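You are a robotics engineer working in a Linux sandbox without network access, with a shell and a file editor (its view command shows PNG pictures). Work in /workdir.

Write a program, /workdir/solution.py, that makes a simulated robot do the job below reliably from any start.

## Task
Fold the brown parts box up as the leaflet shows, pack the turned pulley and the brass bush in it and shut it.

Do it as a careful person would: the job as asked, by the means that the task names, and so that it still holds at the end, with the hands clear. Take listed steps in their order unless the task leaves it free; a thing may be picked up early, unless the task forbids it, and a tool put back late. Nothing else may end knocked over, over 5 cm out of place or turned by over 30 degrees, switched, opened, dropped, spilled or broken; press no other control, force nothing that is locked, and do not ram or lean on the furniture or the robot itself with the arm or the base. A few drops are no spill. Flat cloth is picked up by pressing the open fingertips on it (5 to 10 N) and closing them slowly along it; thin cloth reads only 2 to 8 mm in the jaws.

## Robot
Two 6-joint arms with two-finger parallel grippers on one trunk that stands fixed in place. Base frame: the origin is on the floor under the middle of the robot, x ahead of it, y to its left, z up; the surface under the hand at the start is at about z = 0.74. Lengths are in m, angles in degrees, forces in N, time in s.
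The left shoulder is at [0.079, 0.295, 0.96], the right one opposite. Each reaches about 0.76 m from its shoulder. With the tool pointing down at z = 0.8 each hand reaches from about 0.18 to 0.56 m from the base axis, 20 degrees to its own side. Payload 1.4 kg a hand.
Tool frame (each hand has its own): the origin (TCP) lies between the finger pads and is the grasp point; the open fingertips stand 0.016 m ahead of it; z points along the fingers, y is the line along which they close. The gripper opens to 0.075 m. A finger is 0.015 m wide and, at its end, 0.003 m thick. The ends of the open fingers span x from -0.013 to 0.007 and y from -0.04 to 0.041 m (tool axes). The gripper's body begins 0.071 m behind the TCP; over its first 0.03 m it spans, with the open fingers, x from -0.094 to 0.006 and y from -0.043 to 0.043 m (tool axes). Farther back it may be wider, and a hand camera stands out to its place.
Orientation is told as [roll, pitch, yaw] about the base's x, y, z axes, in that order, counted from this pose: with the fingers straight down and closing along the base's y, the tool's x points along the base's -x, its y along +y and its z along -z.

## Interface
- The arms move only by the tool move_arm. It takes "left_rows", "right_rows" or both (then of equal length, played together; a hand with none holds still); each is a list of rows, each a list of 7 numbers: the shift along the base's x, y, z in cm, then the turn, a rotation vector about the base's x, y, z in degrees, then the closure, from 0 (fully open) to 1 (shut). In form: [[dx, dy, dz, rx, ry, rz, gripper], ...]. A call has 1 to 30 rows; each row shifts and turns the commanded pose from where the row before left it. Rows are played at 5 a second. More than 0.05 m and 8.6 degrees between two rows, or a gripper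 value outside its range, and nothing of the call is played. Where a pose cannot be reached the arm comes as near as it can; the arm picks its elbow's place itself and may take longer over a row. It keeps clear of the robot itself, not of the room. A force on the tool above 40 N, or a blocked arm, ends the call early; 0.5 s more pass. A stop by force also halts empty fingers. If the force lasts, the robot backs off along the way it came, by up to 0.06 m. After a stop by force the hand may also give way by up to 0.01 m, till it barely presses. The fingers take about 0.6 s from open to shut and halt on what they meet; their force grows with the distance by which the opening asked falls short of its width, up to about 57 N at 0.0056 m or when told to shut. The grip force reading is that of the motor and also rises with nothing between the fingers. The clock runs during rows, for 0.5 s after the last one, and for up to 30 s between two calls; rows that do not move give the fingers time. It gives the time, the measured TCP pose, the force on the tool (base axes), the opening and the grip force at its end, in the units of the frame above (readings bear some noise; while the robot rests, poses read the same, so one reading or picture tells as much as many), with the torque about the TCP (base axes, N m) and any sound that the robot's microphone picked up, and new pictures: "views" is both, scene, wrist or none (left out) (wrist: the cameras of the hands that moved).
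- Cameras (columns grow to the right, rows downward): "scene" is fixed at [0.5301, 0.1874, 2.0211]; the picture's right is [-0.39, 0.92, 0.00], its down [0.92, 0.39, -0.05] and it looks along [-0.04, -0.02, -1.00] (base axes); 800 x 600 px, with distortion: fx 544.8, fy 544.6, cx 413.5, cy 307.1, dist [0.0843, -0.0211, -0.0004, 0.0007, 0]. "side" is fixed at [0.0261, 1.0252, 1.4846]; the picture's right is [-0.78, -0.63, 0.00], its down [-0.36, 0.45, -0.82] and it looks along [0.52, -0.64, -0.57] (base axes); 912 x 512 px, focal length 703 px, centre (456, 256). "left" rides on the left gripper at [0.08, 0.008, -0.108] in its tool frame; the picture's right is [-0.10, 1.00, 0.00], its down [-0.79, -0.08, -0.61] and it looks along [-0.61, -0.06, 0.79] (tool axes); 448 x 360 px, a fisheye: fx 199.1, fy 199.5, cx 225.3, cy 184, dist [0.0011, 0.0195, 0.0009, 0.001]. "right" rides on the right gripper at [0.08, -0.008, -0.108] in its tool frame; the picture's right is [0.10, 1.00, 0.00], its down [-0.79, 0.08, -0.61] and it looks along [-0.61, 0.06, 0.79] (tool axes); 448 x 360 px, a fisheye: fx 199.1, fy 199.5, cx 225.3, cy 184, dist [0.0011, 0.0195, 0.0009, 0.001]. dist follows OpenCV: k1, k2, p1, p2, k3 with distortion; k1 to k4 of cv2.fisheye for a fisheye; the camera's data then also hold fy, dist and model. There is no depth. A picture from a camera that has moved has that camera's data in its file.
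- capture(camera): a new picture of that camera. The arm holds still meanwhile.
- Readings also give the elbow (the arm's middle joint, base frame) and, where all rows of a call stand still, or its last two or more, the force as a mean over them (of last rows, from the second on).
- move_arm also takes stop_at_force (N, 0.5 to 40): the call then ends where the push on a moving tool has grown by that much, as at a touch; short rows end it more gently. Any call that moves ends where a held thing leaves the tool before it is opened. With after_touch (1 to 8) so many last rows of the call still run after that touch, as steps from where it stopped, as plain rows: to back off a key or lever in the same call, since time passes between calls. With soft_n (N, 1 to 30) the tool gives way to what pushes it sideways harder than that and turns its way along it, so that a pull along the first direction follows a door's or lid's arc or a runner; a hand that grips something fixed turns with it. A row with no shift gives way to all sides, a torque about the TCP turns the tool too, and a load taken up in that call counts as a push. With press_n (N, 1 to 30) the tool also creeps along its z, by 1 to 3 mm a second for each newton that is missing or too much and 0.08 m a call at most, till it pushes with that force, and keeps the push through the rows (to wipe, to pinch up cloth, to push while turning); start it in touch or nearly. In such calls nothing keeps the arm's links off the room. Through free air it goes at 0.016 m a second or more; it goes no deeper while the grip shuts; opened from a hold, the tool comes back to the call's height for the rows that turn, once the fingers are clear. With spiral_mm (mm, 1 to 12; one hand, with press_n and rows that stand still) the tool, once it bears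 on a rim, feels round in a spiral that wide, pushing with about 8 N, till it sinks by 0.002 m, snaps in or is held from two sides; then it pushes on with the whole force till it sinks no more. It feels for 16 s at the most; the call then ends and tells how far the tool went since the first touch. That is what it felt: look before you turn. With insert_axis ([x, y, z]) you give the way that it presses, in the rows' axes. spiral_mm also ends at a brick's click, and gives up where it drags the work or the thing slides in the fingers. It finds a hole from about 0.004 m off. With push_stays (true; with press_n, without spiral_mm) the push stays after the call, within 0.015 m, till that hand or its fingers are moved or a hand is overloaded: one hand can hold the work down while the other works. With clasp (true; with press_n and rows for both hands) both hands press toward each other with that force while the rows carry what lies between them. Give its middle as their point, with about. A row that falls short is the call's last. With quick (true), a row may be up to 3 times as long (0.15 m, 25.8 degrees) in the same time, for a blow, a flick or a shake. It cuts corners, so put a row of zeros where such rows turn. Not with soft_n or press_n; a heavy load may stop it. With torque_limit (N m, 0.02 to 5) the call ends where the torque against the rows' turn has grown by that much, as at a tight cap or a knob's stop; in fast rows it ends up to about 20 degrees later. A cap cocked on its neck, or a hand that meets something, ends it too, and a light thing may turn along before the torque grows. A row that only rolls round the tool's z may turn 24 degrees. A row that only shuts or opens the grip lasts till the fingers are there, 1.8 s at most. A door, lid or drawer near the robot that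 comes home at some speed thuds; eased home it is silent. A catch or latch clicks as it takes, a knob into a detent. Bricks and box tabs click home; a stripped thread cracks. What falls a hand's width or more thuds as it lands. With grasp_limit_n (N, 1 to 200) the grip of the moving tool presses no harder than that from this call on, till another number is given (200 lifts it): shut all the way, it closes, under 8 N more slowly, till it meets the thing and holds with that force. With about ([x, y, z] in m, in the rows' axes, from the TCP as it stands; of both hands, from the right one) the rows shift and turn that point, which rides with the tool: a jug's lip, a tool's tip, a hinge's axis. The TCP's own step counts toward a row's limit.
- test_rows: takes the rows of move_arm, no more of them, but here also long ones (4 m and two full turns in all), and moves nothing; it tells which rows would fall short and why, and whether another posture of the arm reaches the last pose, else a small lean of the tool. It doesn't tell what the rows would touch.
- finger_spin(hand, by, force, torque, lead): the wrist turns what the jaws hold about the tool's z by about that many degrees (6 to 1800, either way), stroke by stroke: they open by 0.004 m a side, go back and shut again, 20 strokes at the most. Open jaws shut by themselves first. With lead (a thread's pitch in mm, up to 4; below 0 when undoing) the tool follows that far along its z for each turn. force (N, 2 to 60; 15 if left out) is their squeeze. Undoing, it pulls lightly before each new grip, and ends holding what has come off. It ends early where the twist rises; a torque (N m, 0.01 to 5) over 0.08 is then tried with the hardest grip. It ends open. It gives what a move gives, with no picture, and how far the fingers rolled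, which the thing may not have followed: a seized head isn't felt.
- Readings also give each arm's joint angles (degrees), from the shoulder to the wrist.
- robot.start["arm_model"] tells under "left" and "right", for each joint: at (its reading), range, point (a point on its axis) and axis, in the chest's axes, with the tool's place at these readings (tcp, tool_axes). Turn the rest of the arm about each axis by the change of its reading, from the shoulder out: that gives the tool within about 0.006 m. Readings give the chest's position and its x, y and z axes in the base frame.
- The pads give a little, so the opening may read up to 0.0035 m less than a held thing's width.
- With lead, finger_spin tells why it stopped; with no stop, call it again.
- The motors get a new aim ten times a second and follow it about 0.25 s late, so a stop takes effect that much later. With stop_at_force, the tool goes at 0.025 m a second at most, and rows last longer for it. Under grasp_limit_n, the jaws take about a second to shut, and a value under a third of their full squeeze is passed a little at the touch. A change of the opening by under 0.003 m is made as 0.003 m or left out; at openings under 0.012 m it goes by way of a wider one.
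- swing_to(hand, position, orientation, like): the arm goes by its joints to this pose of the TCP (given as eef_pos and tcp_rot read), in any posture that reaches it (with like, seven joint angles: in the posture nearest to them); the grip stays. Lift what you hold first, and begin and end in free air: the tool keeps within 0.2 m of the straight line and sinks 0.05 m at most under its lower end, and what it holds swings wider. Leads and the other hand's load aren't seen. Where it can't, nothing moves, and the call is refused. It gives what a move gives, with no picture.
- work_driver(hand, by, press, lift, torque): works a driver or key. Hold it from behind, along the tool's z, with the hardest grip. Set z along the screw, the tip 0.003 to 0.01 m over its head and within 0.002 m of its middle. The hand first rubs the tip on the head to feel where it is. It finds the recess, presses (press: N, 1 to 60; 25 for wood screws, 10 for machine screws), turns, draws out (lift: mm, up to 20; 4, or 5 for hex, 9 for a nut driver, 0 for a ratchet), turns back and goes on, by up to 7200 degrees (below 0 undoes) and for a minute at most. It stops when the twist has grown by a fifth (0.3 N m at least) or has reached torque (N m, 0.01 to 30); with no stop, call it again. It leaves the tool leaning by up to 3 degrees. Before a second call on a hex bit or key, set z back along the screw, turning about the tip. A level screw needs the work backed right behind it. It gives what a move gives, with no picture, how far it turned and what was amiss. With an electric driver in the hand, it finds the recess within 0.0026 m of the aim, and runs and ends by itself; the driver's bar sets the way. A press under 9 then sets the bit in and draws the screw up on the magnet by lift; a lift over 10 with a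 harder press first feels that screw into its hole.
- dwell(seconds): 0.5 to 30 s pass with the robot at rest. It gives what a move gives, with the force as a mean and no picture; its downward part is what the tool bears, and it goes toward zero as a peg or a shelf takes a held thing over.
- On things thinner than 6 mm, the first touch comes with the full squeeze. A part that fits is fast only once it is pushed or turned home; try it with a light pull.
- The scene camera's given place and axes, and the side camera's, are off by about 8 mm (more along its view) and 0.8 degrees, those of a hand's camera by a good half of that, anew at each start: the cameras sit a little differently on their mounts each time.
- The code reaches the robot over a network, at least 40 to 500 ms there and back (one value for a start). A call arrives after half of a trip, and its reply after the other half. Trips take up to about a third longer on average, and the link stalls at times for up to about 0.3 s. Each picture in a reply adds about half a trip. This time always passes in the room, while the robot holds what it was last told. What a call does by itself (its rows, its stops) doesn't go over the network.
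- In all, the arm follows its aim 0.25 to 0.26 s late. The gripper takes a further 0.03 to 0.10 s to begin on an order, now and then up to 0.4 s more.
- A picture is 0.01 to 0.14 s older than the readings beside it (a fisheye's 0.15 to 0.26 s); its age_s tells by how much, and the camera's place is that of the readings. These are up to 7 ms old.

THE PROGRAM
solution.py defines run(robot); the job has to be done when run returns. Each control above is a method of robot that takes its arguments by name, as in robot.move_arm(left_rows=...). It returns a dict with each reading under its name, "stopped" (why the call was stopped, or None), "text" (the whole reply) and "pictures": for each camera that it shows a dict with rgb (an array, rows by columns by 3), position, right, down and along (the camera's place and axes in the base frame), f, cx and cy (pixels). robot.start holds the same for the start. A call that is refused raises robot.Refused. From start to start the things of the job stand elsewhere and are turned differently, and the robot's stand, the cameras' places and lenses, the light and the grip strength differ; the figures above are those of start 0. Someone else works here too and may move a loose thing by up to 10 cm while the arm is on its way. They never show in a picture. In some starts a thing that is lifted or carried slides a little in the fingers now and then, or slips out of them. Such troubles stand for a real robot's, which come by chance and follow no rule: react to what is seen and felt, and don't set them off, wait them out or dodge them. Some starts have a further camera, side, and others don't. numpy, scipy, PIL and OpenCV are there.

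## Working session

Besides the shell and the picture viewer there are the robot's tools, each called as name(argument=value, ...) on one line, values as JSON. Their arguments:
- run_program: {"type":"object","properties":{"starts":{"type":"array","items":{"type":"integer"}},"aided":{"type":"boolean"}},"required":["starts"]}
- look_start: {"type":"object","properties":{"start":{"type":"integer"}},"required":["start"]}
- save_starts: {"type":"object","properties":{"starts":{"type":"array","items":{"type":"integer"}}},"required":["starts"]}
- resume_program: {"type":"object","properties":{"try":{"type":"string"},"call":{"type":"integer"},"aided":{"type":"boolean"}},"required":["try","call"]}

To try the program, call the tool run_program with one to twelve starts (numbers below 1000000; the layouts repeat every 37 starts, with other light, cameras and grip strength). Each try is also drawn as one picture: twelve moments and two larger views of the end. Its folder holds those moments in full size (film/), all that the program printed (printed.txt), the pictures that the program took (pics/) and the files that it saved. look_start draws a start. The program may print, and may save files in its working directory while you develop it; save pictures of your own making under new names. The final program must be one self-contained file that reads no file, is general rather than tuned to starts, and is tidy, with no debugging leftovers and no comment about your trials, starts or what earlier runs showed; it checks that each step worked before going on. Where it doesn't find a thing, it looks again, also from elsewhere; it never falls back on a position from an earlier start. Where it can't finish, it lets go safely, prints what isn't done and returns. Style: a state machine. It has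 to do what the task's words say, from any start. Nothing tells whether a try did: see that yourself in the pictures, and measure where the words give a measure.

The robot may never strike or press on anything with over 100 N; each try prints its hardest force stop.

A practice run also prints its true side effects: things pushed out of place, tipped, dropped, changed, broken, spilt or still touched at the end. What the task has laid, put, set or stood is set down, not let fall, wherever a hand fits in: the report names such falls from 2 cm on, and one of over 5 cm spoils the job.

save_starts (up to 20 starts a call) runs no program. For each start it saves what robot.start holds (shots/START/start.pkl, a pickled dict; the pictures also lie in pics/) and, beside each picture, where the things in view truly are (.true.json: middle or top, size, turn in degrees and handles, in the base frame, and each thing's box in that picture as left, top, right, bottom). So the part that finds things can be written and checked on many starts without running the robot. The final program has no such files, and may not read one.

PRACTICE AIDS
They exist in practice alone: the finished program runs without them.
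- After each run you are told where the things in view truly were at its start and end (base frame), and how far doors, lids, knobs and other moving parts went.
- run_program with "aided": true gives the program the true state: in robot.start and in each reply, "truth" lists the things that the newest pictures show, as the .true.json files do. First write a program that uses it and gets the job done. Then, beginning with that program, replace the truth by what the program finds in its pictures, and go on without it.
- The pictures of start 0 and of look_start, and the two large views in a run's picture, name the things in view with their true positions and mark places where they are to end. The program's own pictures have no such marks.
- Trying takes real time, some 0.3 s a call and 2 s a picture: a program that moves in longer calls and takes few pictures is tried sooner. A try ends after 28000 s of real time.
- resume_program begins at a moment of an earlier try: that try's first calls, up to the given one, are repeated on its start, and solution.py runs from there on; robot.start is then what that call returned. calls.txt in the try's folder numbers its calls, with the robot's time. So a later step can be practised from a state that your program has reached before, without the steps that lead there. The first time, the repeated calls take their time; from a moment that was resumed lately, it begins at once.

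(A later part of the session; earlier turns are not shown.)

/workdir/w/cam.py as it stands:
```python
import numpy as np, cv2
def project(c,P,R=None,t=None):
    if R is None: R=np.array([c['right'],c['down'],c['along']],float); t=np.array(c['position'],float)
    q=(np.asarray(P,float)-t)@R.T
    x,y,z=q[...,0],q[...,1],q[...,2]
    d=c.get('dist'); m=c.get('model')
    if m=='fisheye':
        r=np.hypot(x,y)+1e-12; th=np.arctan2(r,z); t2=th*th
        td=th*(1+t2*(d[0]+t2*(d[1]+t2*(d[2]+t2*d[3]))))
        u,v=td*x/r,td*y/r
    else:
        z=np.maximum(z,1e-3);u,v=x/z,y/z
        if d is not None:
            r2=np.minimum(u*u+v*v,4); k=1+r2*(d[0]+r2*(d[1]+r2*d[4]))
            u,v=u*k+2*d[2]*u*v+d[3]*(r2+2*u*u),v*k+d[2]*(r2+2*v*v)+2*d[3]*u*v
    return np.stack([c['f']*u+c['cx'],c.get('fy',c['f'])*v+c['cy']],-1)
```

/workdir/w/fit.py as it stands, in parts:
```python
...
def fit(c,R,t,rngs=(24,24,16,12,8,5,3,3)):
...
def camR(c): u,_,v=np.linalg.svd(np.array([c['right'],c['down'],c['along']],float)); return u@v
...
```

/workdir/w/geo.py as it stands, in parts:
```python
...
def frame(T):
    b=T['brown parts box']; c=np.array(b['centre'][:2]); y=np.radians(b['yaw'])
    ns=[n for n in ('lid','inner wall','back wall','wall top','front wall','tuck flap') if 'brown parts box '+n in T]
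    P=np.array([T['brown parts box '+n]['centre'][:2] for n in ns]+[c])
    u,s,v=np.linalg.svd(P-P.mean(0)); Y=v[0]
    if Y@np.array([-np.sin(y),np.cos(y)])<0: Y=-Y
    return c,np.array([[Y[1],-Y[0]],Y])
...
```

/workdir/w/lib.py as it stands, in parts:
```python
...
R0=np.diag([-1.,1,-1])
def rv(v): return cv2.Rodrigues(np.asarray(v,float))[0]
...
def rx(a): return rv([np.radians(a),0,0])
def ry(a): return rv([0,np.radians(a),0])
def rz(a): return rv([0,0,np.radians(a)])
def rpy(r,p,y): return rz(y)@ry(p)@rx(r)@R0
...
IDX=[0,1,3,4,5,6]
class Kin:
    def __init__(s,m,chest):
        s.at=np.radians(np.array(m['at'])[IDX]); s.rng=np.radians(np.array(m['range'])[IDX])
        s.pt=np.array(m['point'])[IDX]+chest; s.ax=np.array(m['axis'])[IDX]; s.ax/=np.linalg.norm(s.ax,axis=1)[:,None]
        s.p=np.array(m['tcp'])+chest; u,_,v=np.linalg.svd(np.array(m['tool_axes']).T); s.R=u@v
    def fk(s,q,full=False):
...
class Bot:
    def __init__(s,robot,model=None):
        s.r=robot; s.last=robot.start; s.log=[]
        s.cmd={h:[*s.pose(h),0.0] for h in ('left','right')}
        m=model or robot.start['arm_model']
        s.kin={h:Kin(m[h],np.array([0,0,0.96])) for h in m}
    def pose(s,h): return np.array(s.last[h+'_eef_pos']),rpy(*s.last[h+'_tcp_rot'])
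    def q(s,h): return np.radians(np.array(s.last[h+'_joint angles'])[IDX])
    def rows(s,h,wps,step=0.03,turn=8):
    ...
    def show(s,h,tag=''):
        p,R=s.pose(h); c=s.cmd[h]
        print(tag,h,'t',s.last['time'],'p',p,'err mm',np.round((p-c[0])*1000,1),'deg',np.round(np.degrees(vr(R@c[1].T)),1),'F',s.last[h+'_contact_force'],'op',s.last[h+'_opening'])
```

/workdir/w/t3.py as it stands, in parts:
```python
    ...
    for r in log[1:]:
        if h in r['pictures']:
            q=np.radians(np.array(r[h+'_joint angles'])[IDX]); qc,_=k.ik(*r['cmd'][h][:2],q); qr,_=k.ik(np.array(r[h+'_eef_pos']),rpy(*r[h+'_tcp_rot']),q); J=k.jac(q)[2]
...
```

```bash
cd /workdir; cat > w/core.py <<'E'
import numpy as np, cv2, pickle
from lib import rv,rx,ry,rz,rpy,R0,to_rpy,IDX
from cam import project
from fit import fit,camR,draw
np.set_printoptions(precision=1,suppress=True,linewidth=200)
SIDES=('left','right'); TABLE=0.74
def vr(R):
    w=np.array([R[2,1]-R[1,2],R[0,2]-R[2,0],R[1,0]-R[0,1]])/2; s=np.linalg.norm(w)
    if s<1e-3 and np.trace(R)<0: return cv2.Rodrigues(R)[0].ravel()
    return w*np.arctan2(s,(np.trace(R)-1)/2)/s if s>1e-12 else w
def cross(a,b): return np.stack([a[...,1]*b[...,2]-a[...,2]*b[...,1],a[...,2]*b[...,0]-a[...,0]*b[...,2],a[...,0]*b[...,1]-a[...,1]*b[...,0]],-1)
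def skew(v): return np.array([[0,-v[2],v[1]],[v[2],0,-v[0]],[-v[1],v[0],0]])
D=np.radians
# offsets 6, sag 3, backlash 6, camera turn 3, camera shift 3, base tilt 2, base shift 3, links 2
PRIOR=np.r_[D([1,1,1,2,2,2]),D([.1,.15,.6]),D([.1]*6),D([.45]*3),[.002,.002,.004],D([.6,.6]),[.002]*3,[.0015]*2]
MEAN=np.r_[np.zeros(6),D([.03,0,.4]),D([-.15,-.05,-.03,-.06,-.1,-.08]),np.zeros(13)]
NP=len(PRIOR)
TIP=np.array([-0.003,0,0.016])
class Arm:
    def __init__(s,side,start):
        m=start['arm_model'][side]; chest=np.array([0,0,0.96]); s.side=side
        s.at=D(np.array(m['at'])[IDX]); s.rng=D(np.array(m['range'])[IDX])
        s.pt=np.array(m['point'])[IDX]+chest; s.ax=np.array(m['axis'])[IDX]; s.ax/=np.linalg.norm(s.ax,axis=1)[:,None]
        s.p=np.array(m['tcp'])+chest; u,_,v=np.linalg.svd(np.array(m['tool_axes']).T); s.R=u@v
        s.th=MEAN.copy(); s.play=np.zeros(6); s.q=s.at.copy(); s.grip=0.
        s.read(start); s.aim=s.q.copy(); s.push=np.zeros(6); s.cmd=(np.array(start[side+'_eef_pos']),rpy(*start[side+'_tcp_rot']))
        c=start['pictures'][side]; p,R=s.cmd
        s.camR=R.T@camR(c).T; s.camp=R.T@(c['position']-p)
        s.band=D([.35,1.2,.8,.75,.75,.62]); s.bias=D([.1,.15,.1,0,0,.1])
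    def chain(s,q):
        R=np.eye(3);t=np.zeros(3);A=np.empty((6,3));P=np.empty((6,3))
        for i in range(6):
            A[i]=R@s.ax[i];P[i]=R@s.pt[i]+t
            R=R@rv(s.ax[i]*(q[i]-s.at[i])); t=P[i]-R@s.pt[i]
        return R@s.p+t,R@s.R,A,P
    @staticmethod
    def weight(R,A,P):
        c=np.array([(P[1]+P[2])/2,(P[2]+P[3])/2,P[4],P[5]+R[:,2]*.02]); m=np.array([1.2,1.,.45,1.1])*9.8
        return np.array([A[i]@(m[i-1:,None]*np.c_[P[i,1]-c[i-1:,1],c[i-1:,0]-P[i,0],np.zeros(5-i)]).sum(0) for i in (1,2,3)])
    def true(s,q,play=0,th=None):
        th=s.th if th is None else th
        _,R,A,P=s.chain(q); d=th[:6]+th[9:15]*play; d[1:4]+=th[6:9]*s.weight(R,A,P)
        p,R,A,P=s.chain(q+d)
        p=p+th[26]*(P[2]-P[1])/.264+th[27]*(P[3]-P[2])/.252
        B=rv([th[21],th[22],0])
        return B@(p-P[0])+P[0]+th[23:26],B@R,A,P
    def camera(s,q,play,th=None):
        th=s.th if th is None else th
        p,R,_,_=s.true(q,play,th)
        return p+R@(s.camp+th[18:21]),R@s.camR@rv(th[15:18])
    def solve(s,p,R,q,model=None,n=40):
        model=model or s.true; q=q.copy()
        for _ in range(n):
            pp,RR,A,P=model(q); e=np.r_[p-pp,.2*vr(R@RR.T)]
            if e@e<1e-9: break
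            J=np.vstack([cross(A,pp-P).T,.2*A.T])
            d=J.T@np.linalg.solve(J@J.T+2e-5*np.eye(6),e)
            q=np.clip(q+d*min(1,.4/np.abs(d).max()),s.rng[:,0]+.02,s.rng[:,1]-.02)
        return q,np.sqrt(e@e)
    def read(s,r):
        q=D(np.array(r[s.side+'_joint angles'])[IDX])
        q2,e=s.solve(np.array(r[s.side+'_eef_pos']),rpy(*r[s.side+'_tcp_rot']),q,s.chain,5)
        if np.abs(q2-q).max()<.02: q=q2
        s.play=np.clip(s.play+(q-s.q)/D(.25),-1,1); s.q=q
        s.force=np.array(r[s.side+'_contact_force']); s.opening=r[s.side+'_opening']
    def tip(s,q=None):
        p,R,_,_=s.true(s.q if q is None else q,s.play if q is None else 0); return p+R@TIP,R
    def path(s,wps,step,turn):
        """waypoints (tip, R, grip) -> joint steps"""
        q=s.aim; p,R=s.tip(q); g=s.grip; out=[]
        for wp in wps:
            p1,R1,g1=wp[:3]; st=wp[3] if len(wp)>3 else step
            p1=p if p1 is None else np.array(p1,float); R1=R if R1 is None else R1; g=g if g1 is None else g1
            w=vr(R1@R.T); n=int(max(1,np.ceil(np.linalg.norm(p1-p)/st-.01),np.ceil(np.linalg.norm(w)/D(turn)-.01)))
            for k in range(1,n+1):
                Rk=rv(w*k/n)@R; q,e=s.solve(p+(p1-p)*k/n-Rk@TIP,Rk,q)
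                if e>.002: print('!! reach',s.side,'%.1f'%(e*1e3),np.degrees(q))
                out.append((q,g))
            p,R=p1,R1
        return out
    def row(s,q,g,ff=1):
        s.push=np.clip(s.push+(q-s.aim)/D(.1),-1,1)*ff; s.aim=q; s.grip=g
        p,R,_,_=s.chain(q+s.push*s.band-s.bias)
        r=np.r_[(p-s.cmd[0])*100,np.degrees(vr(R@s.cmd[1].T))]; s.cmd=(p,R)
        return r
class Rig:
    def __init__(s,robot):
        s.r=robot; s.last=robot.start; s.arm={h:Arm(h,robot.start) for h in SIDES}; s.log=[]
        s.P=np.diag(np.r_[PRIOR,PRIOR,.02,.02,.05]**2); s.box=np.zeros(3); s.angles={}
    def __getstate__(s): return {k:v for k,v in s.__dict__.items() if k not in('r','log','last')}
    def save(s,name): pickle.dump(s,open(name+'.pkl','wb')); print('SAVED',name,s.last['time'])
    def B(s): return rz(np.degrees(s.box[2]))
    def W(s,x,y,z): return s.B()@np.array([x,y,z])/1e3+[s.box[0],s.box[1],TABLE]
    def toB(s,p): return s.B().T@(p-np.array([s.box[0],s.box[1],TABLE]))*1e3
    def play(s,paths,rest=0,views='none',ff=1,**k):
        n=max(len(p) for p in paths.values())+rest; rows={h:[] for h in paths}
        for i in range(n):
            st={h:p[min(i,len(p)-1)] for h,p in paths.items()}
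            r={h:s.arm[h].row(*st[h],ff) for h in paths}
            m=int(max(1,*[np.ceil(max(np.linalg.norm(v[:3])/4.9,np.linalg.norm(v[3:])/8.5)) for v in r.values()]))
            for h in paths: rows[h]+=[[*map(float,r[h]/m),float(st[h][1])]]*m
        n=len(next(iter(rows.values())))
        for i in range(0,n,30):
            s.took(s.r.move_arm(**{h+'_rows':r[i:i+30] for h,r in rows.items()},views=views if i+30>=n else 'none',**k))
            extra=[l for l in s.last['text'].split('\n') if not any(l.startswith(x) for x in('time','left_','right_','chest','left joints','right joints'))]
            if extra: print('   >>',s.last['time'],extra)
            if s.last['stopped']:
                print('STOP',s.last['stopped'])
                for h in paths:
                    a=s.arm[h]; a.aim=a.q.copy(); a.cmd=a.chain(a.q)[:2]; a.push[:]=0
                break
        return s.last
    def took(s,r):
        s.last=r
        for a in s.arm.values(): a.read(r)
        s.log.append(dict(r,arms={h:(a.q,a.aim,a.push.copy(),a.play,a.cmd) for h,a in s.arm.items()},box=s.box.copy()))
        s.truth(r)
    def truth(s,r):
        for t in r.get('truth',[]):
            n=t['name'].replace('brown parts box','').strip()
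            if 'now' in t: s.angles[n]=t['now']
            elif n=='': s.tbox=t
    def move(s,left=None,right=None,step=.03,turn=7,**k):
        return s.play({h:s.arm[h].path(w,step,turn) for h,w in(('left',left),('right',right)) if w},**k)
    def go(s,h,wps,**k): return s.move(**{h:wps},**k)
    def cap(s,c):
        r=s.r.capture(camera=c); s.log.append(dict(r,arms={h:(a.q,a.aim,a.push.copy(),a.play,a.cmd) for h,a in s.arm.items()},box=s.box.copy())); s.truth(r); return r['pictures'][c]
    def show(s,h,tag=''):
        a=s.arm[h]; p,R=a.tip(); pa,Ra=a.tip(a.aim)
        print(tag,h[0],'t',s.last['time'],'tip',s.toB(p),'err',s.B().T@(p-pa)*1e3,'dq',np.degrees(a.q-a.aim),'F',s.B().T@a.force,'op',round(a.opening*1e3,1))
    def ang(s,tag=''):
        print(tag,'box',s.tbox['centre'],s.tbox['yaw'],s.tbox['tilt'],{''.join(w[0] for w in k.split()):round(v) for k,v in sorted(s.angles.items()) if abs(v)>.5})
    def predict(s,h,x):
        a=s.arm[h]; i=SIDES.index(h)*NP; t,R=a.camera(a.q,a.play,x[i:i+NP]); B=rz(np.degrees(x[-1]))
        return B.T@(t-[x[-3],x[-2],TABLE]),B.T@R
    def see(s,h,c,quiet=False):
        a=s.arm[h]; x=np.r_[s.arm['left'].th,s.arm['right'].th,s.box]
        t,R=s.predict(h,x); Rm,tm,info=fit(c,R.T,t); Rm=Rm.T
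        if len(info['r'])<80 or np.median(np.abs(info['r']))>.4: print('bad fit',len(info['r'])); return False
        i=SIDES.index(h)*NP; idx=[*range(i,i+NP),-3,-2,-1]; H=np.zeros((6,len(x)))
        for k in idx:
            d=np.zeros(len(x)); d[k]=1e-5; t1,R1=s.predict(h,x+d); H[:,k]=np.r_[t1-t,vr(R.T@R1)]/1e-5
        e=np.r_[tm-t,vr(R.T@Rm)]; Jq=H[:,i:i+6]
        N=info['cov']*4+Jq@Jq.T*D(.06)**2+np.diag([3e-4]*3+[D(.05)]*3)**2
        S=H@s.P@H.T+N; K=s.P@H.T@np.linalg.inv(S); x=x+K@e; s.P=s.P-K@S@K.T
        s.arm['left'].th,s.arm['right'].th,s.box=x[:NP],x[NP:2*NP],x[-3:]
        p=s.toB(a.tip()[0])/1e3
        if not quiet: print('see',h[0],len(info['r']),'innov at tip',(e[:3]+np.cross(R@e[3:],p-t))*1e3,np.degrees(e[3:]),'chi %.1f'%(e@np.linalg.solve(S,e)))
        return True
def tool(az,lean=0,spin=0,side=0):
    """fingers down, leaning so that they point `lean` deg toward azimuth az; spin about own z"""
    return rz(az)@rx(side)@ry(-lean)@rz(spin)@R0
def calibrate(g,h,n=8):
    a=g.arm[h]; sg=1 if h=='left' else -1
    V=[(0,0,.12,0,0,0),(-.04,.05,.07,-20,50,15),(-.04,-.05,.07,20,70,-15),(.03,.0,.05,25,-20,20),(.0,.05,.06,-10,-70,-20),(-.06,-.04,.04,15,-50,0),(0,0,.04,30,0,-20),(-.03,0,.03,0,20,20)]
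    for dx,dy,z,lean,spin,side in V[:n]:
        p=np.array([g.box[0]+dx,g.box[1]+dy+sg*.03,TABLE+z]); az=np.degrees(np.arctan2(p[1]-sg*.3,p[0]-.06))
        r=g.go(h,[(p,tool(az,lean,spin,side),0)],rest=3,views='wrist'); g.see(h,r['pictures'][h]); g.show(h)
def park(g,h,grip=None):
    sg=1 if h=='left' else -1; p,R=g.arm[h].tip(g.arm[h].aim)
    g.go(h,[([p[0],p[1],max(p[2],.88)],None,None),([.27,sg*.3,.92],tool(0),grip)])
def load(path,robot):
    g=pickle.load(open('/workdir/runs/'+path+'.pkl','rb')); g.r=robot; g.last=robot.start; g.log=[]; return g
E
cat > solution.py <<'E'
import sys,os
sys.path.insert(0,'/workdir/w')
from core import *
def run(robot):
    g=Rig(robot); g.truth(robot.start); g.box=np.r_[g.tbox['centre'][:2],D(g.tbox['yaw'])]
    park(g,'left'); park(g,'right')
    for h in SIDES:
        calibrate(g,h); park(g,h)
    print(g.box*1e3); g.save('cal')
    g.go('right',[([.33,-.07,.86],tool(90,10),0)],rest=2)
    for spin,lean,grip in [(0,0,1),(45,0,1),(90,0,1),(135,0,1),(90,0,0),(0,0,0),(-45,0,0),(-90,0,0),(-90,0,1),(-135,0,1)]:
        g.go('left',[([.33,.09,.83],tool(-45,lean,spin-0) if abs(spin)<100 else tool(-45,0,np.sign(spin)*112),grip)],rest=3); g.cap('right'); g.cap('left')
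    g.cap('side')
    g.save('end'); pickle.dump(g.log,open('log.pkl','wb'))
E
```

```text
(no output)
```

run_program(starts=[10], aided=true)

```text
start 10: the program ran to its end; ended at 95 s after 52 calls; force stops 0; side effects: none; picture: runs/005_start10/film.png
truly, at the start (base frame, m): brown parts box middle [0.341, 0.069, 0.741], turned -101.0 degrees; turned pulley middle [0.417, -0.137, 0.748], turned 157.0 degrees; brown parts box inside top [0.343, 0.068, 0.743], turned -101.0 degrees; brass bush middle [0.46, -0.23, 0.749], turned 157.0 degrees; brown parts box right back ear middle [0.405, -0.066, 0.741], turned to 0.0 degrees (shut 90.0, open 0.0); brown parts box right side middle [0.319, -0.05, 0.741], turned to -0.0 degrees (shut 90.0, open 0.0); brown parts box front wall middle [0.252, 0.085, 0.741], turned to -0.0 degrees (shut 90.0, open 0.0); brown parts box left side middle [0.364, 0.187, 0.741], turned to -0.0 degrees (shut 90.0, open 0.0); brown parts box wall top middle [0.22, 0.091, 0.741], turned to -0.0 degrees (shut 90.0, open 0.0); brown parts box left front ear middle [0.277, 0.203, 0.741], turned to -0.0 degrees (shut 90.0, open 0.0); brown parts box right lid wing middle [0.498, -0.07, 0.741], turned to 0.0 degrees (shut 90.0, open 0.0); brown parts box right front ear middle [0.233, -0.034, 0.741], turned to -0.0 degrees (shut 90.0, open 0.0); brown parts box back wall middle [0.431, 0.052, 0.741], turned to -0.0 degrees (shut 90.0, open 0.0); brown parts box inner wall middle [0.189, 0.097, 0.741], turned to -0.0 degrees (shut 90.0, open 0.0); brown parts box left back ear middle [0.45, 0.171, 0.741], turned to 0.0 degrees (shut 90.0, open 0.0); brown parts box lid middle [0.515, 0.036, 0.741], turned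 to -0.0 degrees (shut 90.0, open 0.0)
truly, at the end (base frame, m): brown parts box middle [0.341, 0.069, 0.741], turned -101.0 degrees; turned pulley middle [0.417, -0.137, 0.748], turned 157.0 degrees; brown parts box inside top [0.343, 0.068, 0.743], turned -101.0 degrees; brass bush middle [0.46, -0.23, 0.749], turned 157.0 degrees; brown parts box right side middle [0.319, -0.05, 0.741], turned to -0.0 degrees (shut 90.0, open 0.0); brown parts box front wall middle [0.252, 0.085, 0.741], turned to -0.0 degrees (shut 90.0, open 0.0); brown parts box left side middle [0.364, 0.187, 0.741], turned to -0.0 degrees (shut 90.0, open 0.0); brown parts box left front ear middle [0.277, 0.203, 0.741], turned to -0.0 degrees (shut 90.0, open 0.0); brown parts box right back ear middle [0.405, -0.066, 0.741], turned to 0.0 degrees (shut 90.0, open 0.0); brown parts box wall top middle [0.22, 0.091, 0.741], turned to -0.0 degrees (shut 90.0, open 0.0); brown parts box right front ear middle [0.233, -0.034, 0.741], turned to -0.0 degrees (shut 90.0, open 0.0); brown parts box back wall middle [0.431, 0.052, 0.741], turned to -0.0 degrees (shut 90.0, open 0.0); brown parts box inner wall middle [0.189, 0.097, 0.741], turned to -0.0 degrees (shut 90.0, open 0.0); brown parts box left back ear middle [0.45, 0.171, 0.741], turned to 0.0 degrees (shut 90.0, open 0.0); brown parts box right lid wing middle [0.498, -0.07, 0.741], turned to 0.0 degrees (shut 90.0, open 0.0); brown parts box lid middle [0.515, 0.036, 0.741], turned to -0.0 degrees (shut 90.0, open 0.0)
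truly, parts that move: brown parts box right back ear turns from 90 (shut) to 0 (open) degrees: 0 at the start, 0 to 0 on the way, 0 at the end; brown parts box right side turns from 90 (shut) to 0 (open) degrees: -0 at the start, -0 to -0 on the way, -0 at the end; brown parts box front wall turns from 90 (shut) to 0 (open) degrees: -0 at the start, -0 to -0 on the way, -0 at the end; brown parts box left side turns from 90 (shut) to 0 (open) degrees: -0 at the start, -0 to -0 on the way, -0 at the end; brown parts box wall top turns from 90 (shut) to 0 (open) degrees: -0 at the start, -0 to -0 on the way, -0 at the end; brown parts box left front ear turns from 90 (shut) to 0 (open) degrees: -0 at the start, -0 to -0 on the way, -0 at the end; brown parts box right lid wing turns from 90 (shut) to 0 (open) degrees: 0 at the start, 0 to 0 on the way, 0 at the end; brown parts box right front ear turns from 90 (shut) to 0 (open) degrees: -0 at the start, -0 to -0 on the way, -0 at the end
8.1   5.1 124.1] err [0.  2.3 1.5] dq [-0.1  0.  -0.3  0.1 -0.  -0.1] F [ 2.8 -1.9  0.2] op 75.0
!! reach right 19.7 [ 52.3  67.2  29.7  86.9  82.4 -21.9]
!! reach right 34.8 [ 52.9  75.6  14.4  86.9  80.9 -27.4]
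!! reach right 99.8 [ 53.6  70.1  26.1  86.9  79.7 -33. ]
!! reach right 103.8 [ 54.3  71.   26.1  84.   78.7 -38.6]
!! reach right 108.1 [ 55.1  71.7  26.1  82.2  77.8 -44.2]
!! reach right 112.7 [ 55.9  72.5  26.1  81.1  77.2 -49.8]
!! reach right 117.7 [ 56.7  73.2  26.1  80.4  76.9 -55.4]
see r 189 innov at tip [-0.5  0.5 -2.5] [ 0.1 -0.   0.1] chi 1.9
 r t 41.7 tip [-55.5 -24.3  53.8] err [ 1.9  1.  -0.9] dq [ 0.1  0.5 -0.8  0.8  0.2 -0. ] F [ 1.1 -1.3  0.3] op 75.0
see r 277 innov at tip [ 0.5 -3.2 -1.8] [ 0.   0.4 -0.1] chi 2.7
 r t 44.6 tip [ 89.  -27.1  64.7] err [ 1.9 -0.4 -2. ] dq [-0.   0.1  0.1  0.1 -0.1  0.1] F [-1.9 -0.1 -0.6] op 75.0
see r 279 innov at tip [1.1 0.2 0.8] [ 0.2  0.5 -0.2] chi 4.3
 r t 49.5 tip [24.  35.1 50.8] err [-0.5  0.3  0.6] dq [ 0.  -0.  -0.2  0.2  0.3 -0.2] F [-0.7 -0.2  0.3] op 75.0
!! reach right 77.1 [ 56.3  70.8  30.   80.9 109.7  77.6]
see r 273 innov at tip [ 1.2 -0.7 -0.1] [ 0.1 -0.1 -0.1] chi 1.4
 r t 52.9 tip [-44.1   8.6  58. ] err [-1.9  2.7  2.8] dq [-0.1  0.9 -2.4  1.1 -0.1 -0.1] F [ 3.5 -0.9 -1.4] op 75.0
see r 221 innov at tip [-0.2 -0.3  0.1] [-0.1 -0.1 -0.1] chi 1.9
 r t 55.4 tip [ 79.5 -47.5  38.4] err [ 0.3 -0.4 -1.7] dq [-0.   0.2 -0.  -0.1  0.2 -0.1] F [-1.8  1.4 -0.5] op 75.0
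see r 261 innov at tip [-0.7  0.   0.5] [-0.1 -0.1  0.2] chi 2.5
 r t 58.7 tip [30.1  7.1 40.3] err [1.  2.  0.2] dq [-0.2  0.1 -0.2  0.3 -0.2  0. ] F [ 0.9 -0.3  1.3] op 75.0
see r 206 innov at tip [-0.8  0.9 -0.4] [-0.3 -0.2 -0.2] chi 12.5
 r t 61.8 tip [ 34.  -24.2  32.2] err [-0.3 -0.1  1.8] dq [ 0.  -0.4  0.3 -0.1  0.2  0.1] F [ 2.4 -1.  -0.4] op 75.0
[  343.6    73.  -1742.3]
SAVED cal 66.0
   >> 72.2 ['left hand out of reach, approached as far as the arm can: row 8 (row 8: the arm would meet the other arm; short by 0.005 m and 1.0 degrees)']
   >> 89.2 ['left hand out of reach, approached as far as the arm can: row 1 (row 1: the arm would meet the other arm; short by 0.006 m and 7.0 degrees)']
   >> 90.5 ['left hand out of reach, approached as far as the arm can: row 1 (row 1: the arm would meet the other arm; short by 0.0 m and 6.0 degrees)']
   >> 94.2 ['left hand out of reach, approached as far as the arm can: row 1 (row 1: the arm would meet the other arm; short by 0.0 m and 5.0 degrees)']
SAVED end 94.2
```

```bash
cd /workdir; d=$(ls -d runs/* | tail -1); cut -c1-200 $d/printed.txt
```

```text
see l 300 innov at tip [ 0.2  1.1 -3.1] [-0.2  1.  -1. ] chi 0.3
 l t 7.2 tip [-28.   -6.6 117.5] err [ 1.3 -1.8 -0. ] dq [ 0.  -0.   0.1  0.  -0.9  0.1] F [-1.1 -2.1 -0.6] op 75.0
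see l 291 innov at tip [-3.5  1.3  0.5] [-0.3  0.4  0. ] chi 1.5
 l t 10.7 tip [-72.1 -54.7  72. ] err [0.2 0.8 0.5] dq [-0.1 -0.  -0.1  0.1  0.1 -0.1] F [ 0.6 -0.4 -0.1] op 75.0
see l 270 innov at tip [-0.1 -0.8 -0.9] [0.3 0.1 0.5] chi 3.0
 l t 13.9 tip [ 26.9 -36.   70.6] err [-0.3  0.2  0.2] dq [-0.2  0.  -0.3  0.5 -0.  -0.2] F [ 0.1  1.4 -0.7] op 75.0
see l 275 innov at tip [-1.   1.1 -0.6] [-0.1  0.1  0.2] chi 2.7
 l t 18.4 tip [-37.   24.   49.5] err [-1.5 -0.8 -0.3] dq [-0.1  0.  -0.1  0.5 -0.2 -0.1] F [ 0.5 -0.2  0.4] op 75.0
see l 296 innov at tip [-0.6 -0.3 -0.2] [ 0.2 -0.2 -0. ] chi 1.5
 l t 21.9 tip [-78.7 -14.   59.9] err [0.2 1.2 0.2] dq [-0.1  0.1 -0.1 -0.   0.  -0. ] F [-0.7 -0.8  0.7] op 75.0
see l 258 innov at tip [ 0.  -0.6  0.6] [ 0.2 -0.2  0.2] chi 9.2
 l t 24.4 tip [ 20.  -57.1  41.2] err [-1.1 -0.3  0.9] dq [-0.  -0.5  0.3 -0.1 -0.  -0.1] F [0.9 0.6 0.4] op 75.0
see l 261 innov at tip [ 0.8 -0.3 -0.4] [0.  0.3 0. ] chi 4.8
 l t 28.0 tip [-29.8  -7.2  39.4] err [-0.6 -1.4 -0.8] dq [-0.1  0.2 -0.2  0.6 -0.  -0.2] F [0.5 0.5 1.6] op 75.0
see l 252 innov at tip [-0.5 -0.2 -0.7] [-0.1  0.  -0.1] chi 5.0
 l t 30.9 tip [-24.6 -33.7  30.5] err [-0.6  1.6  0.6] dq [-0.2 -0.2  0.1 -0.2  0.  -0.3] F [-2.  -1.3 -0.1] op 75.0
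see r 315 innov at tip [-0.8 -3.3  1.4] [-2.   0.6 -0.3] chi 2.3
 r t 38.0 tip [ 28.1   5.1 124.1] err [0.  2.3 1.5] dq [-0.1  0.  -0.3  0.1 -0.  -0.1] F [ 2.8 -1.9  0.2] op 75.0
!! reach right 19.7 [ 52.3  67.2  29.7  86.9  82.4 -21.9]
!! reach right 34.8 [ 52.9  75.6  14.4  86.9  80.9 -27.4]
!! reach right 99.8 [ 53.6  70.1  26.1  86.9  79.7 -33. ]
!! reach right 103.8 [ 54.3  71.   26.1  84.   78.7 -38.6]
!! reach right 108.1 [ 55.1  71.7  26.1  82.2  77.8 -44.2]
!! reach right 112.7 [ 55.9  72.5  26.1  81.1  77.2 -49.8]
!! reach right 117.7 [ 56.7  73.2  26.1  80.4  76.9 -55.4]
see r 189 innov at tip [-0.5  0.5 -2.5] [ 0.1 -0.   0.1] chi 1.9
 r t 41.7 tip [-55.5 -24.3  53.8] err [ 1.9  1.  -0.9] dq [ 0.1  0.5 -0.8  0.8  0.2 -0. ] F [ 1.1 -1.3  0.3] op 75.0
see r 277 innov at tip [ 0.5 -3.2 -1.8] [ 0.   0.4 -0.1] chi 2.7
 r t 44.6 tip [ 89.  -27.1  64.7] err [ 1.9 -0.4 -2. ] dq [-0.   0.1  0.1  0.1 -0.1  0.1] F [-1.9 -0.1 -0.6] op 75.0
see r 279 innov at tip [1.1 0.2 0.8] [ 0.2  0.5 -0.2] chi 4.3
 r t 49.5 tip [24.  35.1 50.8] err [-0.5  0.3  0.6] dq [ 0.  -0.  -0.2  0.2  0.3 -0.2] F [-0.7 -0.2  0.3] op 75.0
!! reach right 77.1 [ 56.3  70.8  30.   80.9 109.7  77.6]
see r 273 innov at tip [ 1.2 -0.7 -0.1] [ 0.1 -0.1 -0.1] chi 1.4
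 r t 52.9 tip [-44.1   8.6  58. ] err [-1.9  2.7  2.8] dq [-0.1  0.9 -2.4  1.1 -0.1 -0.1] F [ 3.5 -0.9 -1.4] op 75.0
see r 221 innov at tip [-0.2 -0.3  0.1] [-0.1 -0.1 -0.1] chi 1.9
 r t 55.4 tip [ 79.5 -47.5  38.4] err [ 0.3 -0.4 -1.7] dq [-0.   0.2 -0.  -0.1  0.2 -0.1] F [-1.8  1.4 -0.5] op 75.0
see r 261 innov at tip [-0.7  0.   0.5] [-0.1 -0.1  0.2] chi 2.5
 r t 58.7 tip [30.1  7.1 40.3] err [1.  2.  0.2] dq [-0.2  0.1 -0.2  0.3 -0.2  0. ] F [ 0.9 -0.3  1.3] op 75.0
see r 206 innov at tip [-0.8  0.9 -0.4] [-0.3 -0.2 -0.2] chi 12.5
 r t 61.8 tip [ 34.  -24.2  32.2] err [-0.3 -0.1  1.8] dq [ 0.  -0.4  0.3 -0.1  0.2  0.1] F [ 2.4 -1.  -0.4] op 75.0
[  343.6    73.  -1742.3]
SAVED cal 66.0
   >> 72.2 ['left hand out of reach, approached as far as the arm can: row 8 (row 8: the arm would meet the other arm; short by 0.005 m and 1.0 degrees)']
   >> 89.2 ['left hand out of reach, approached as far as the arm can: row 1 (row 1: the arm would meet the other arm; short by 0.006 m and 7.0 degrees)']
   >> 90.5 ['left hand out of reach, approached as far as the arm can: row 1 (row 1: the arm would meet the other arm; short by 0.0 m and 6.0 degrees)']
   >> 94.2 ['left hand out of reach, approached as far as the arm can: row 1 (row 1: the arm would meet the other arm; short by 0.0 m and 5.0 degrees)']
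SAVED end 94.2
```

```bash
cd /workdir; python3 -c "
import cv2,numpy as np,pickle
L=pickle.load(open('runs/005_start10/log.pkl','rb'))
ims=[r['pictures']['right']['rgb'][...,::-1] for r in L if 'taken' in r and 'right' in r['pictures']]
ims=[np.clip((i[100:330,74:374]/255.)**0.6*255,0,255).astype(np.uint8) for i in ims]
cv2.imwrite('w/m.png',np.vstack([np.hstack(ims[r*5:r*5+5]) for r in range(2)]))
"
```

```text
(no output)
```

View /workdir/w/m.png

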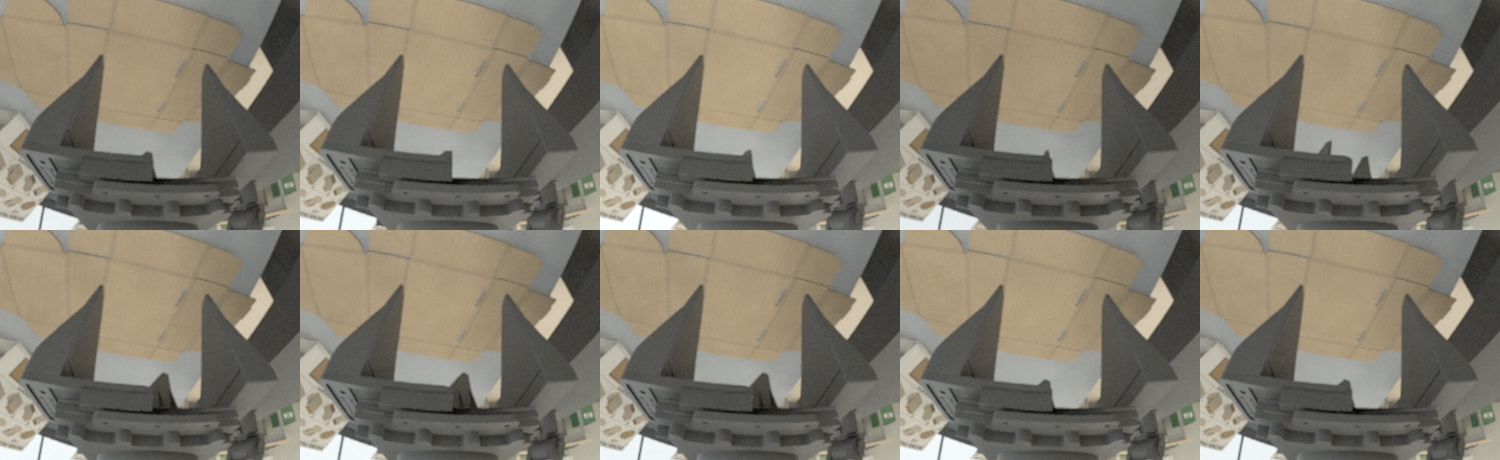

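```bash
cd /workdir; cat > solution.py <<'E'
import sys,os
sys.path.insert(0,'/workdir/w')
from core import *
def run(robot):
    g=Rig(robot); c=robot.start['pictures']['side']; Rc=camR(c)
    p=c['position']+Rc[2]*0.5+Rc[1]*0.12
    g.go('left',[([.3,.3,1.15],None,0),(p+[0,0,.02],tool(60),0)])
    R=np.array([Rc[2],np.cross(Rc[1],Rc[2]),Rc[1]]).T
    out=[]
    for sp,gr in [(-90,0),(-90,1),(-135,1),(-180,1),(-180,0),(-270,0)]:
        g.go('left',[(p,R@rz(sp),gr)],rest=4); out.append((g.cap('side'),g.arm['left'].tip()))
    pickle.dump(out,open('log.pkl','wb'))
E
```

```text
(no output)
```

run_program(starts=[0])

```text
start 0: the program ran to its end; ended at 37 s after 13 calls; force stops 0; side effects: none; picture: runs/006_start0/film.png
truly, at the start (base frame, m): brown parts box middle [0.43, 0.181, 0.741], turned -91.0 degrees; turned pulley middle [0.38, -0.016, 0.748], turned 135.0 degrees; brown parts box inside top [0.432, 0.181, 0.743], turned -91.0 degrees; brass bush middle [0.573, -0.073, 0.749], turned -154.0 degrees; brown parts box front wall middle [0.34, 0.182, 0.741], turned to -0.0 degrees (shut 90.0, open 0.0); brown parts box wall top middle [0.307, 0.182, 0.741], turned to -0.0 degrees (shut 90.0, open 0.0); brown parts box inner wall middle [0.275, 0.183, 0.741], turned to -0.0 degrees (shut 90.0, open 0.0); brown parts box left front ear middle [0.344, 0.302, 0.741], turned to -0.0 degrees (shut 90.0, open 0.0); brown parts box left side middle [0.432, 0.301, 0.741], turned to -0.0 degrees (shut 90.0, open 0.0); brown parts box right front ear middle [0.341, 0.061, 0.741], turned to -0.0 degrees (shut 90.0, open 0.0); brown parts box right side middle [0.429, 0.06, 0.741], turned to -0.0 degrees (shut 90.0, open 0.0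); brown parts box back wall middle [0.521, 0.179, 0.741], turned to -0.0 degrees (shut 90.0, open 0.0); brown parts box left back ear middle [0.52, 0.3, 0.741], turned to 0.0 degrees (shut 90.0, open 0.0); brown parts box right back ear middle [0.516, 0.059, 0.741], turned to 0.0 degrees (shut 90.0, open 0.0); brown parts box lid middle [0.607, 0.178, 0.741], turned to -0.0 degrees (shut 90.0, open 0.0); brown parts box left lid wing middle [0.611, 0.286, 0.741], turned to 0.0 degrees (shut 90.0, open 0.0)
truly, at the end (base frame, m): brown parts box middle [0.43, 0.181, 0.741], turned -91.0 degrees; turned pulley middle [0.38, -0.016, 0.748], turned 135.0 degrees; brown parts box inside top [0.432, 0.181, 0.743], turned -91.0 degrees; brass bush middle [0.573, -0.073, 0.749], turned -154.0 degrees
truly, parts that move: brown parts box front wall turns from 90 (shut) to 0 (open) degrees: -0 at the start, -0 to -0 on the way, -0 at the end; brown parts box wall top turns from 90 (shut) to 0 (open) degrees: -0 at the start, -0 to -0 on the way, -0 at the end; brown parts box inner wall turns from 90 (shut) to 0 (open) degrees: -0 at the start, -0 to -0 on the way, -0 at the end; brown parts box left front ear turns from 90 (shut) to 0 (open) degrees: -0 at the start, -0 to -0 on the way, -0 at the end; brown parts box left side turns from 90 (shut) to 0 (open) degrees: -0 at the start, -0 to -0 on the way, -0 at the end; brown parts box right front ear turns from 90 (shut) to 0 (open) degrees: -0 at the start, -0 to -0 on the way, -0 at the end; brown parts box right side turns from 90 (shut) to 0 (open) degrees: -0 at the start, -0 to -0 on the way, -0 at the end; brown parts box back wall turns from 90 (shut) to 0 (open) degrees: -0 at the start, -0 to -0 on the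 way, -0 at the end
.4  61.4  85.7 124.5 116.9]
!! reach left 349.9 [-56.6  19.7  62.5  85.4 124.3 116.9]
!! reach left 374.3 [-56.6  18.9  63.7  85.  124.1 116.9]
!! reach left 398.6 [-56.6  18.1  64.9  84.6 123.8 116.9]
!! reach left 422.9 [-56.6  17.3  66.2  84.2 123.6 116.9]
!! reach left 447.2 [-56.6  16.4  67.5  83.7 123.3 116.9]
!! reach left 471.4 [-56.6  15.5  68.9  83.2 123.1 116.9]
!! reach left 24.9 [-56.6  15.6  68.7  83.2 123.1 116.9]
!! reach left 49.7 [-56.6  15.7  68.6  83.2 123.1 116.9]
!! reach left 74.5 [-56.6  15.8  68.5  83.3 123.1 116.9]
!! reach left 99.3 [-56.6  15.8  68.4  83.3 123.1 116.9]
!! reach left 124.1 [-56.6  15.9  68.4  83.3 123.1 116.9]
!! reach left 148.9 [-56.6  15.9  68.3  83.4 123.1 116.9]
!! reach left 173.7 [-56.6  15.9  68.2  83.4 123.1 116.9]
!! reach left 198.5 [-56.6  16.   68.2  83.4 123.1 116.9]
!! reach left 223.3 [-56.6  16.   68.2  83.4 123.1 116.9]
!! reach left 248.0 [-56.6  16.   68.2  83.4 123.1 116.9]
!! reach left 272.8 [-56.6  16.   68.2  83.4 123.1 116.9]
!! reach left 297.6 [-56.6  15.9  68.2  83.4 123.1 116.9]
!! reach left 322.4 [-56.7  15.9  68.3  83.4 123.1 116.9]
!! reach left 347.2 [-56.7  15.9  68.3  83.3 123.1 116.9]
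!! reach left 372.0 [-56.7  15.8  68.4  83.3 123.1 116.9]
!! reach left 396.8 [-56.6  15.7  68.5  83.3 123.1 116.9]
!! reach left 421.7 [-56.6  15.7  68.6  83.2 123.1 116.9]
!! reach left 446.5 [-56.6  15.6  68.7  83.2 123.1 116.9]
!! reach left 471.4 [-56.6  15.5  68.9  83.2 123.1 116.9]
!! reach left 6.4 [-57.9  23.4  55.2  86.9 122.8  94.6]
!! reach left 19.1 [-58.2  26.7  49.4  86.9 122.8  87.4]
!! reach left 35.9 [-58.4  30.5  42.3  86.9 122.7  80.3]
!! reach left 63.3 [-58.4  35.8  31.8  86.9 122.7  73.3]
!! reach left 56.2 [-58.5  41.4  21.6  86.9 122.7  66.3]
!! reach left 106.4 [-58.4  34.9  34.4  86.3 122.7  59.2]
!! reach left 99.5 [-58.3  35.4  34.4  82.1 122.7  52.3]
!! reach left 93.1 [-58.1  35.9  34.4  80.1 122.8  45.4]
!! reach left 87.3 [-57.9  36.3  34.4  78.9 122.9  38.6]
!! reach left 82.2 [-57.7  36.8  34.4  78.2 122.9  31.8]
!! reach left 77.9 [-57.4  37.3  34.4  77.6 123.   25.1]
!! reach left 74.5 [-57.1  37.8  34.4  77.3 123.1  18.4]
!! reach left 71.8 [-56.8  38.2  34.4  77.  123.2  11.7]
!! reach left 69.7 [-56.5  38.6  34.4  76.8 123.3   5. ]
!! reach left 68.2 [-56.2  39.   34.4  76.6 123.4  -1.7]
!! reach left 67.2 [-55.9  39.4  34.4  76.5 123.5  -8.3]
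!! reach left 66.4 [-55.6  39.7  34.4  76.4 123.6 -15. ]
!! reach left 65.9 [-55.4  40.   34.4  76.3 123.6 -21.7]
```

```bash
cd /workdir; d=$(ls -d runs/* | tail -1); cat > w/t4.py <<'E'
import sys; sys.path.insert(0,'w')
from core import *
L=pickle.load(open(sys.argv[1]+'/log.pkl','rb')); ims=[]
for c,(p,R) in L:
    ax=R.T@c['along']; k=1 if abs(ax[0])>abs(ax[1]) else 0
    U,V=np.meshgrid(np.arange(-130,130,.5),np.arange(-210,40,.5)); Q=np.zeros(U.shape+(3,)); Q[...,k]=U; Q[...,2]=V
    if k==1: Q[...,0]=-30
    uv=project(c,(Q/1e3-TIP)@R.T+p).astype(np.float32)
    im=cv2.remap(c['rgb'][...,::-1].copy(),uv[...,0].copy(),uv[...,1].copy(),cv2.INTER_CUBIC); im=((im/255.)**.55*255).astype(np.uint8); g=im.copy()
    for v in range(-200,140,20):
        cv2.line(g,((v+130)*2,0),((v+130)*2,500),(0,0,255)); cv2.line(g,(0,(v+210)*2),(520,(v+210)*2),(0,0,255))
    im=cv2.addWeighted(im,.8,g,.2,0)
    for v in range(-200,140,40):
        cv2.putText(im,str(v),((v+130)*2-10,495),0,.4,(0,0,255)); cv2.putText(im,str(v),(0,(v+210)*2),0,.4,(0,0,255))
    cv2.putText(im,'xy'[k],(250,20),0,.8,(0,0,255),2); ims.append(im)
cv2.imwrite('w/m.png',np.vstack([np.hstack(ims[:3]),np.hstack(ims[3:])]))
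E
python3 w/t4.py $d
```

```text
(no output)
```

View /workdir/w/m.png

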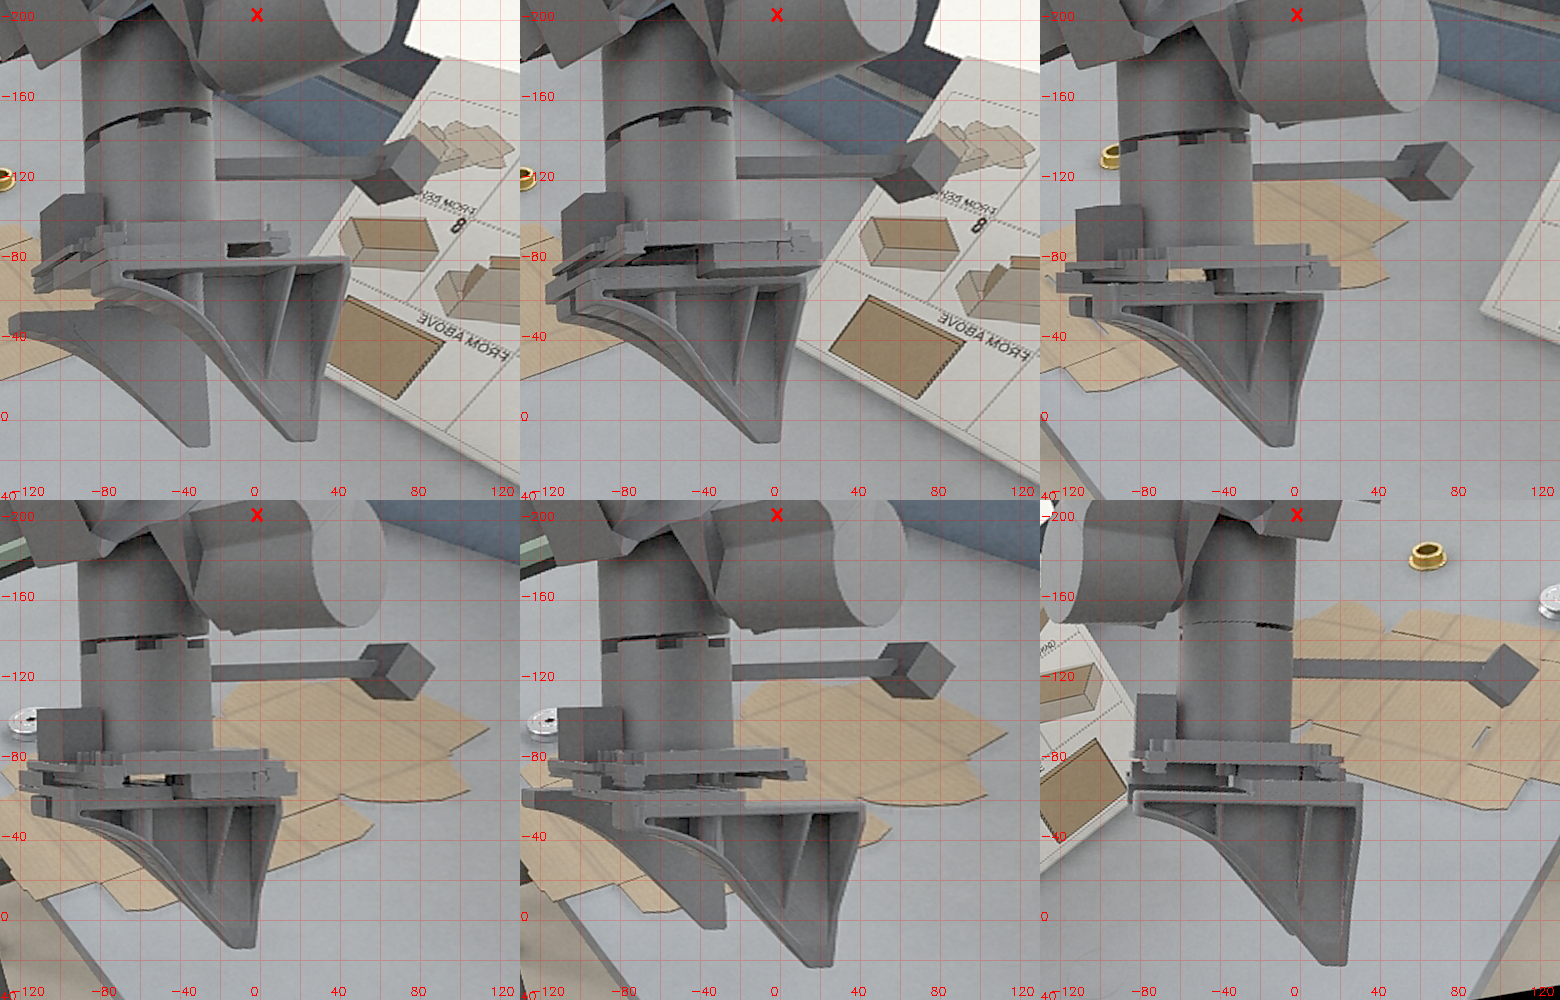

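```bash
cd /workdir; cat > w/t5.py <<'E'
import sys; sys.path.insert(0,'w')
from core import *
g=pickle.load(open('runs/005_start10/end.pkl','rb')); L=pickle.load(open('runs/005_start10/log.pkl','rb'))
a=g.arm['left']; cs=[r['pictures']['left'] for r in L if 'taken' in r and 'left' in r['pictures']]
ims=[]
for c in (cs[0],cs[4]):
    U,V=np.meshgrid(np.arange(-90,90,.25),np.arange(-100,30,.25)); Q=np.stack([U*0+4+np.clip(16-V,0,80)*0.03,U,V],-1)/1e3
    uv=project(c,Q,(a.camR@rv(a.th[15:18])).T,a.camp+a.th[18:21]).astype(np.float32)
    im=cv2.remap(c['rgb'][...,::-1].copy(),uv[...,0].copy(),uv[...,1].copy(),cv2.INTER_CUBIC); im=((im/255.)**.55*255).astype(np.uint8); gg=im.copy()
    for v in range(-100,100,10):
        cv2.line(gg,((v+90)*4,0),((v+90)*4,600),(0,0,255)); cv2.line(gg,(0,(v+100)*4),(720,(v+100)*4),(0,0,255))
    im=cv2.addWeighted(im,.8,gg,.2,0)
    for v in range(-100,100,20):
        cv2.putText(im,str(v),((v+90)*4-10,515),0,.4,(0,0,255)); cv2.putText(im,str(v),(0,(v+100)*4),0,.4,(0,0,255))
    ims.append(im)
cv2.imwrite('w/m.png',np.hstack(ims))
print(a.th[18:21]*1e3,g.arm['right'].th[18:21]*1e3)
E
python3 w/t5.py
python3 - <<'E'
s=open('/workdir/w/core.py').read()
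s=s.replace("SIDES=('left','right'); TABLE=0.74","""SIDES=('left','right'); TABLE=0.74
import builtins,os
def print(*a):
    if os.path.basename(os.path.dirname(os.getcwd()))=='runs':
        with open('out.txt','a') as f: builtins.print(*a,file=f)
    else: builtins.print(*a)""")
s=s.replace("if e>.002: print('!! reach',s.side,'%.1f'%(e*1e3),np.degrees(q))","if e>.002 and k==n: print('!! reach',s.side,'%.1f'%(e*1e3),np.degrees(q))")
s=s.replace("TIP=np.array([-0.003,0,0.016])","TIP=np.array([-0.002,0,0.016])")
open('/workdir/w/core.py','w').write(s)
E
cat > w/o <<'E'
#!/bin/bash
cd /workdir; for d in $(ls -d runs/* | tail -${1:-1}); do echo "== $d"; cut -c1-210 $d/out.txt; tail -8 $d/printed.txt; done; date
E
chmod +x w/o
```

```text
[-0.4 -0.5  3.4] [-0.3 -2.3 -2.7]
```

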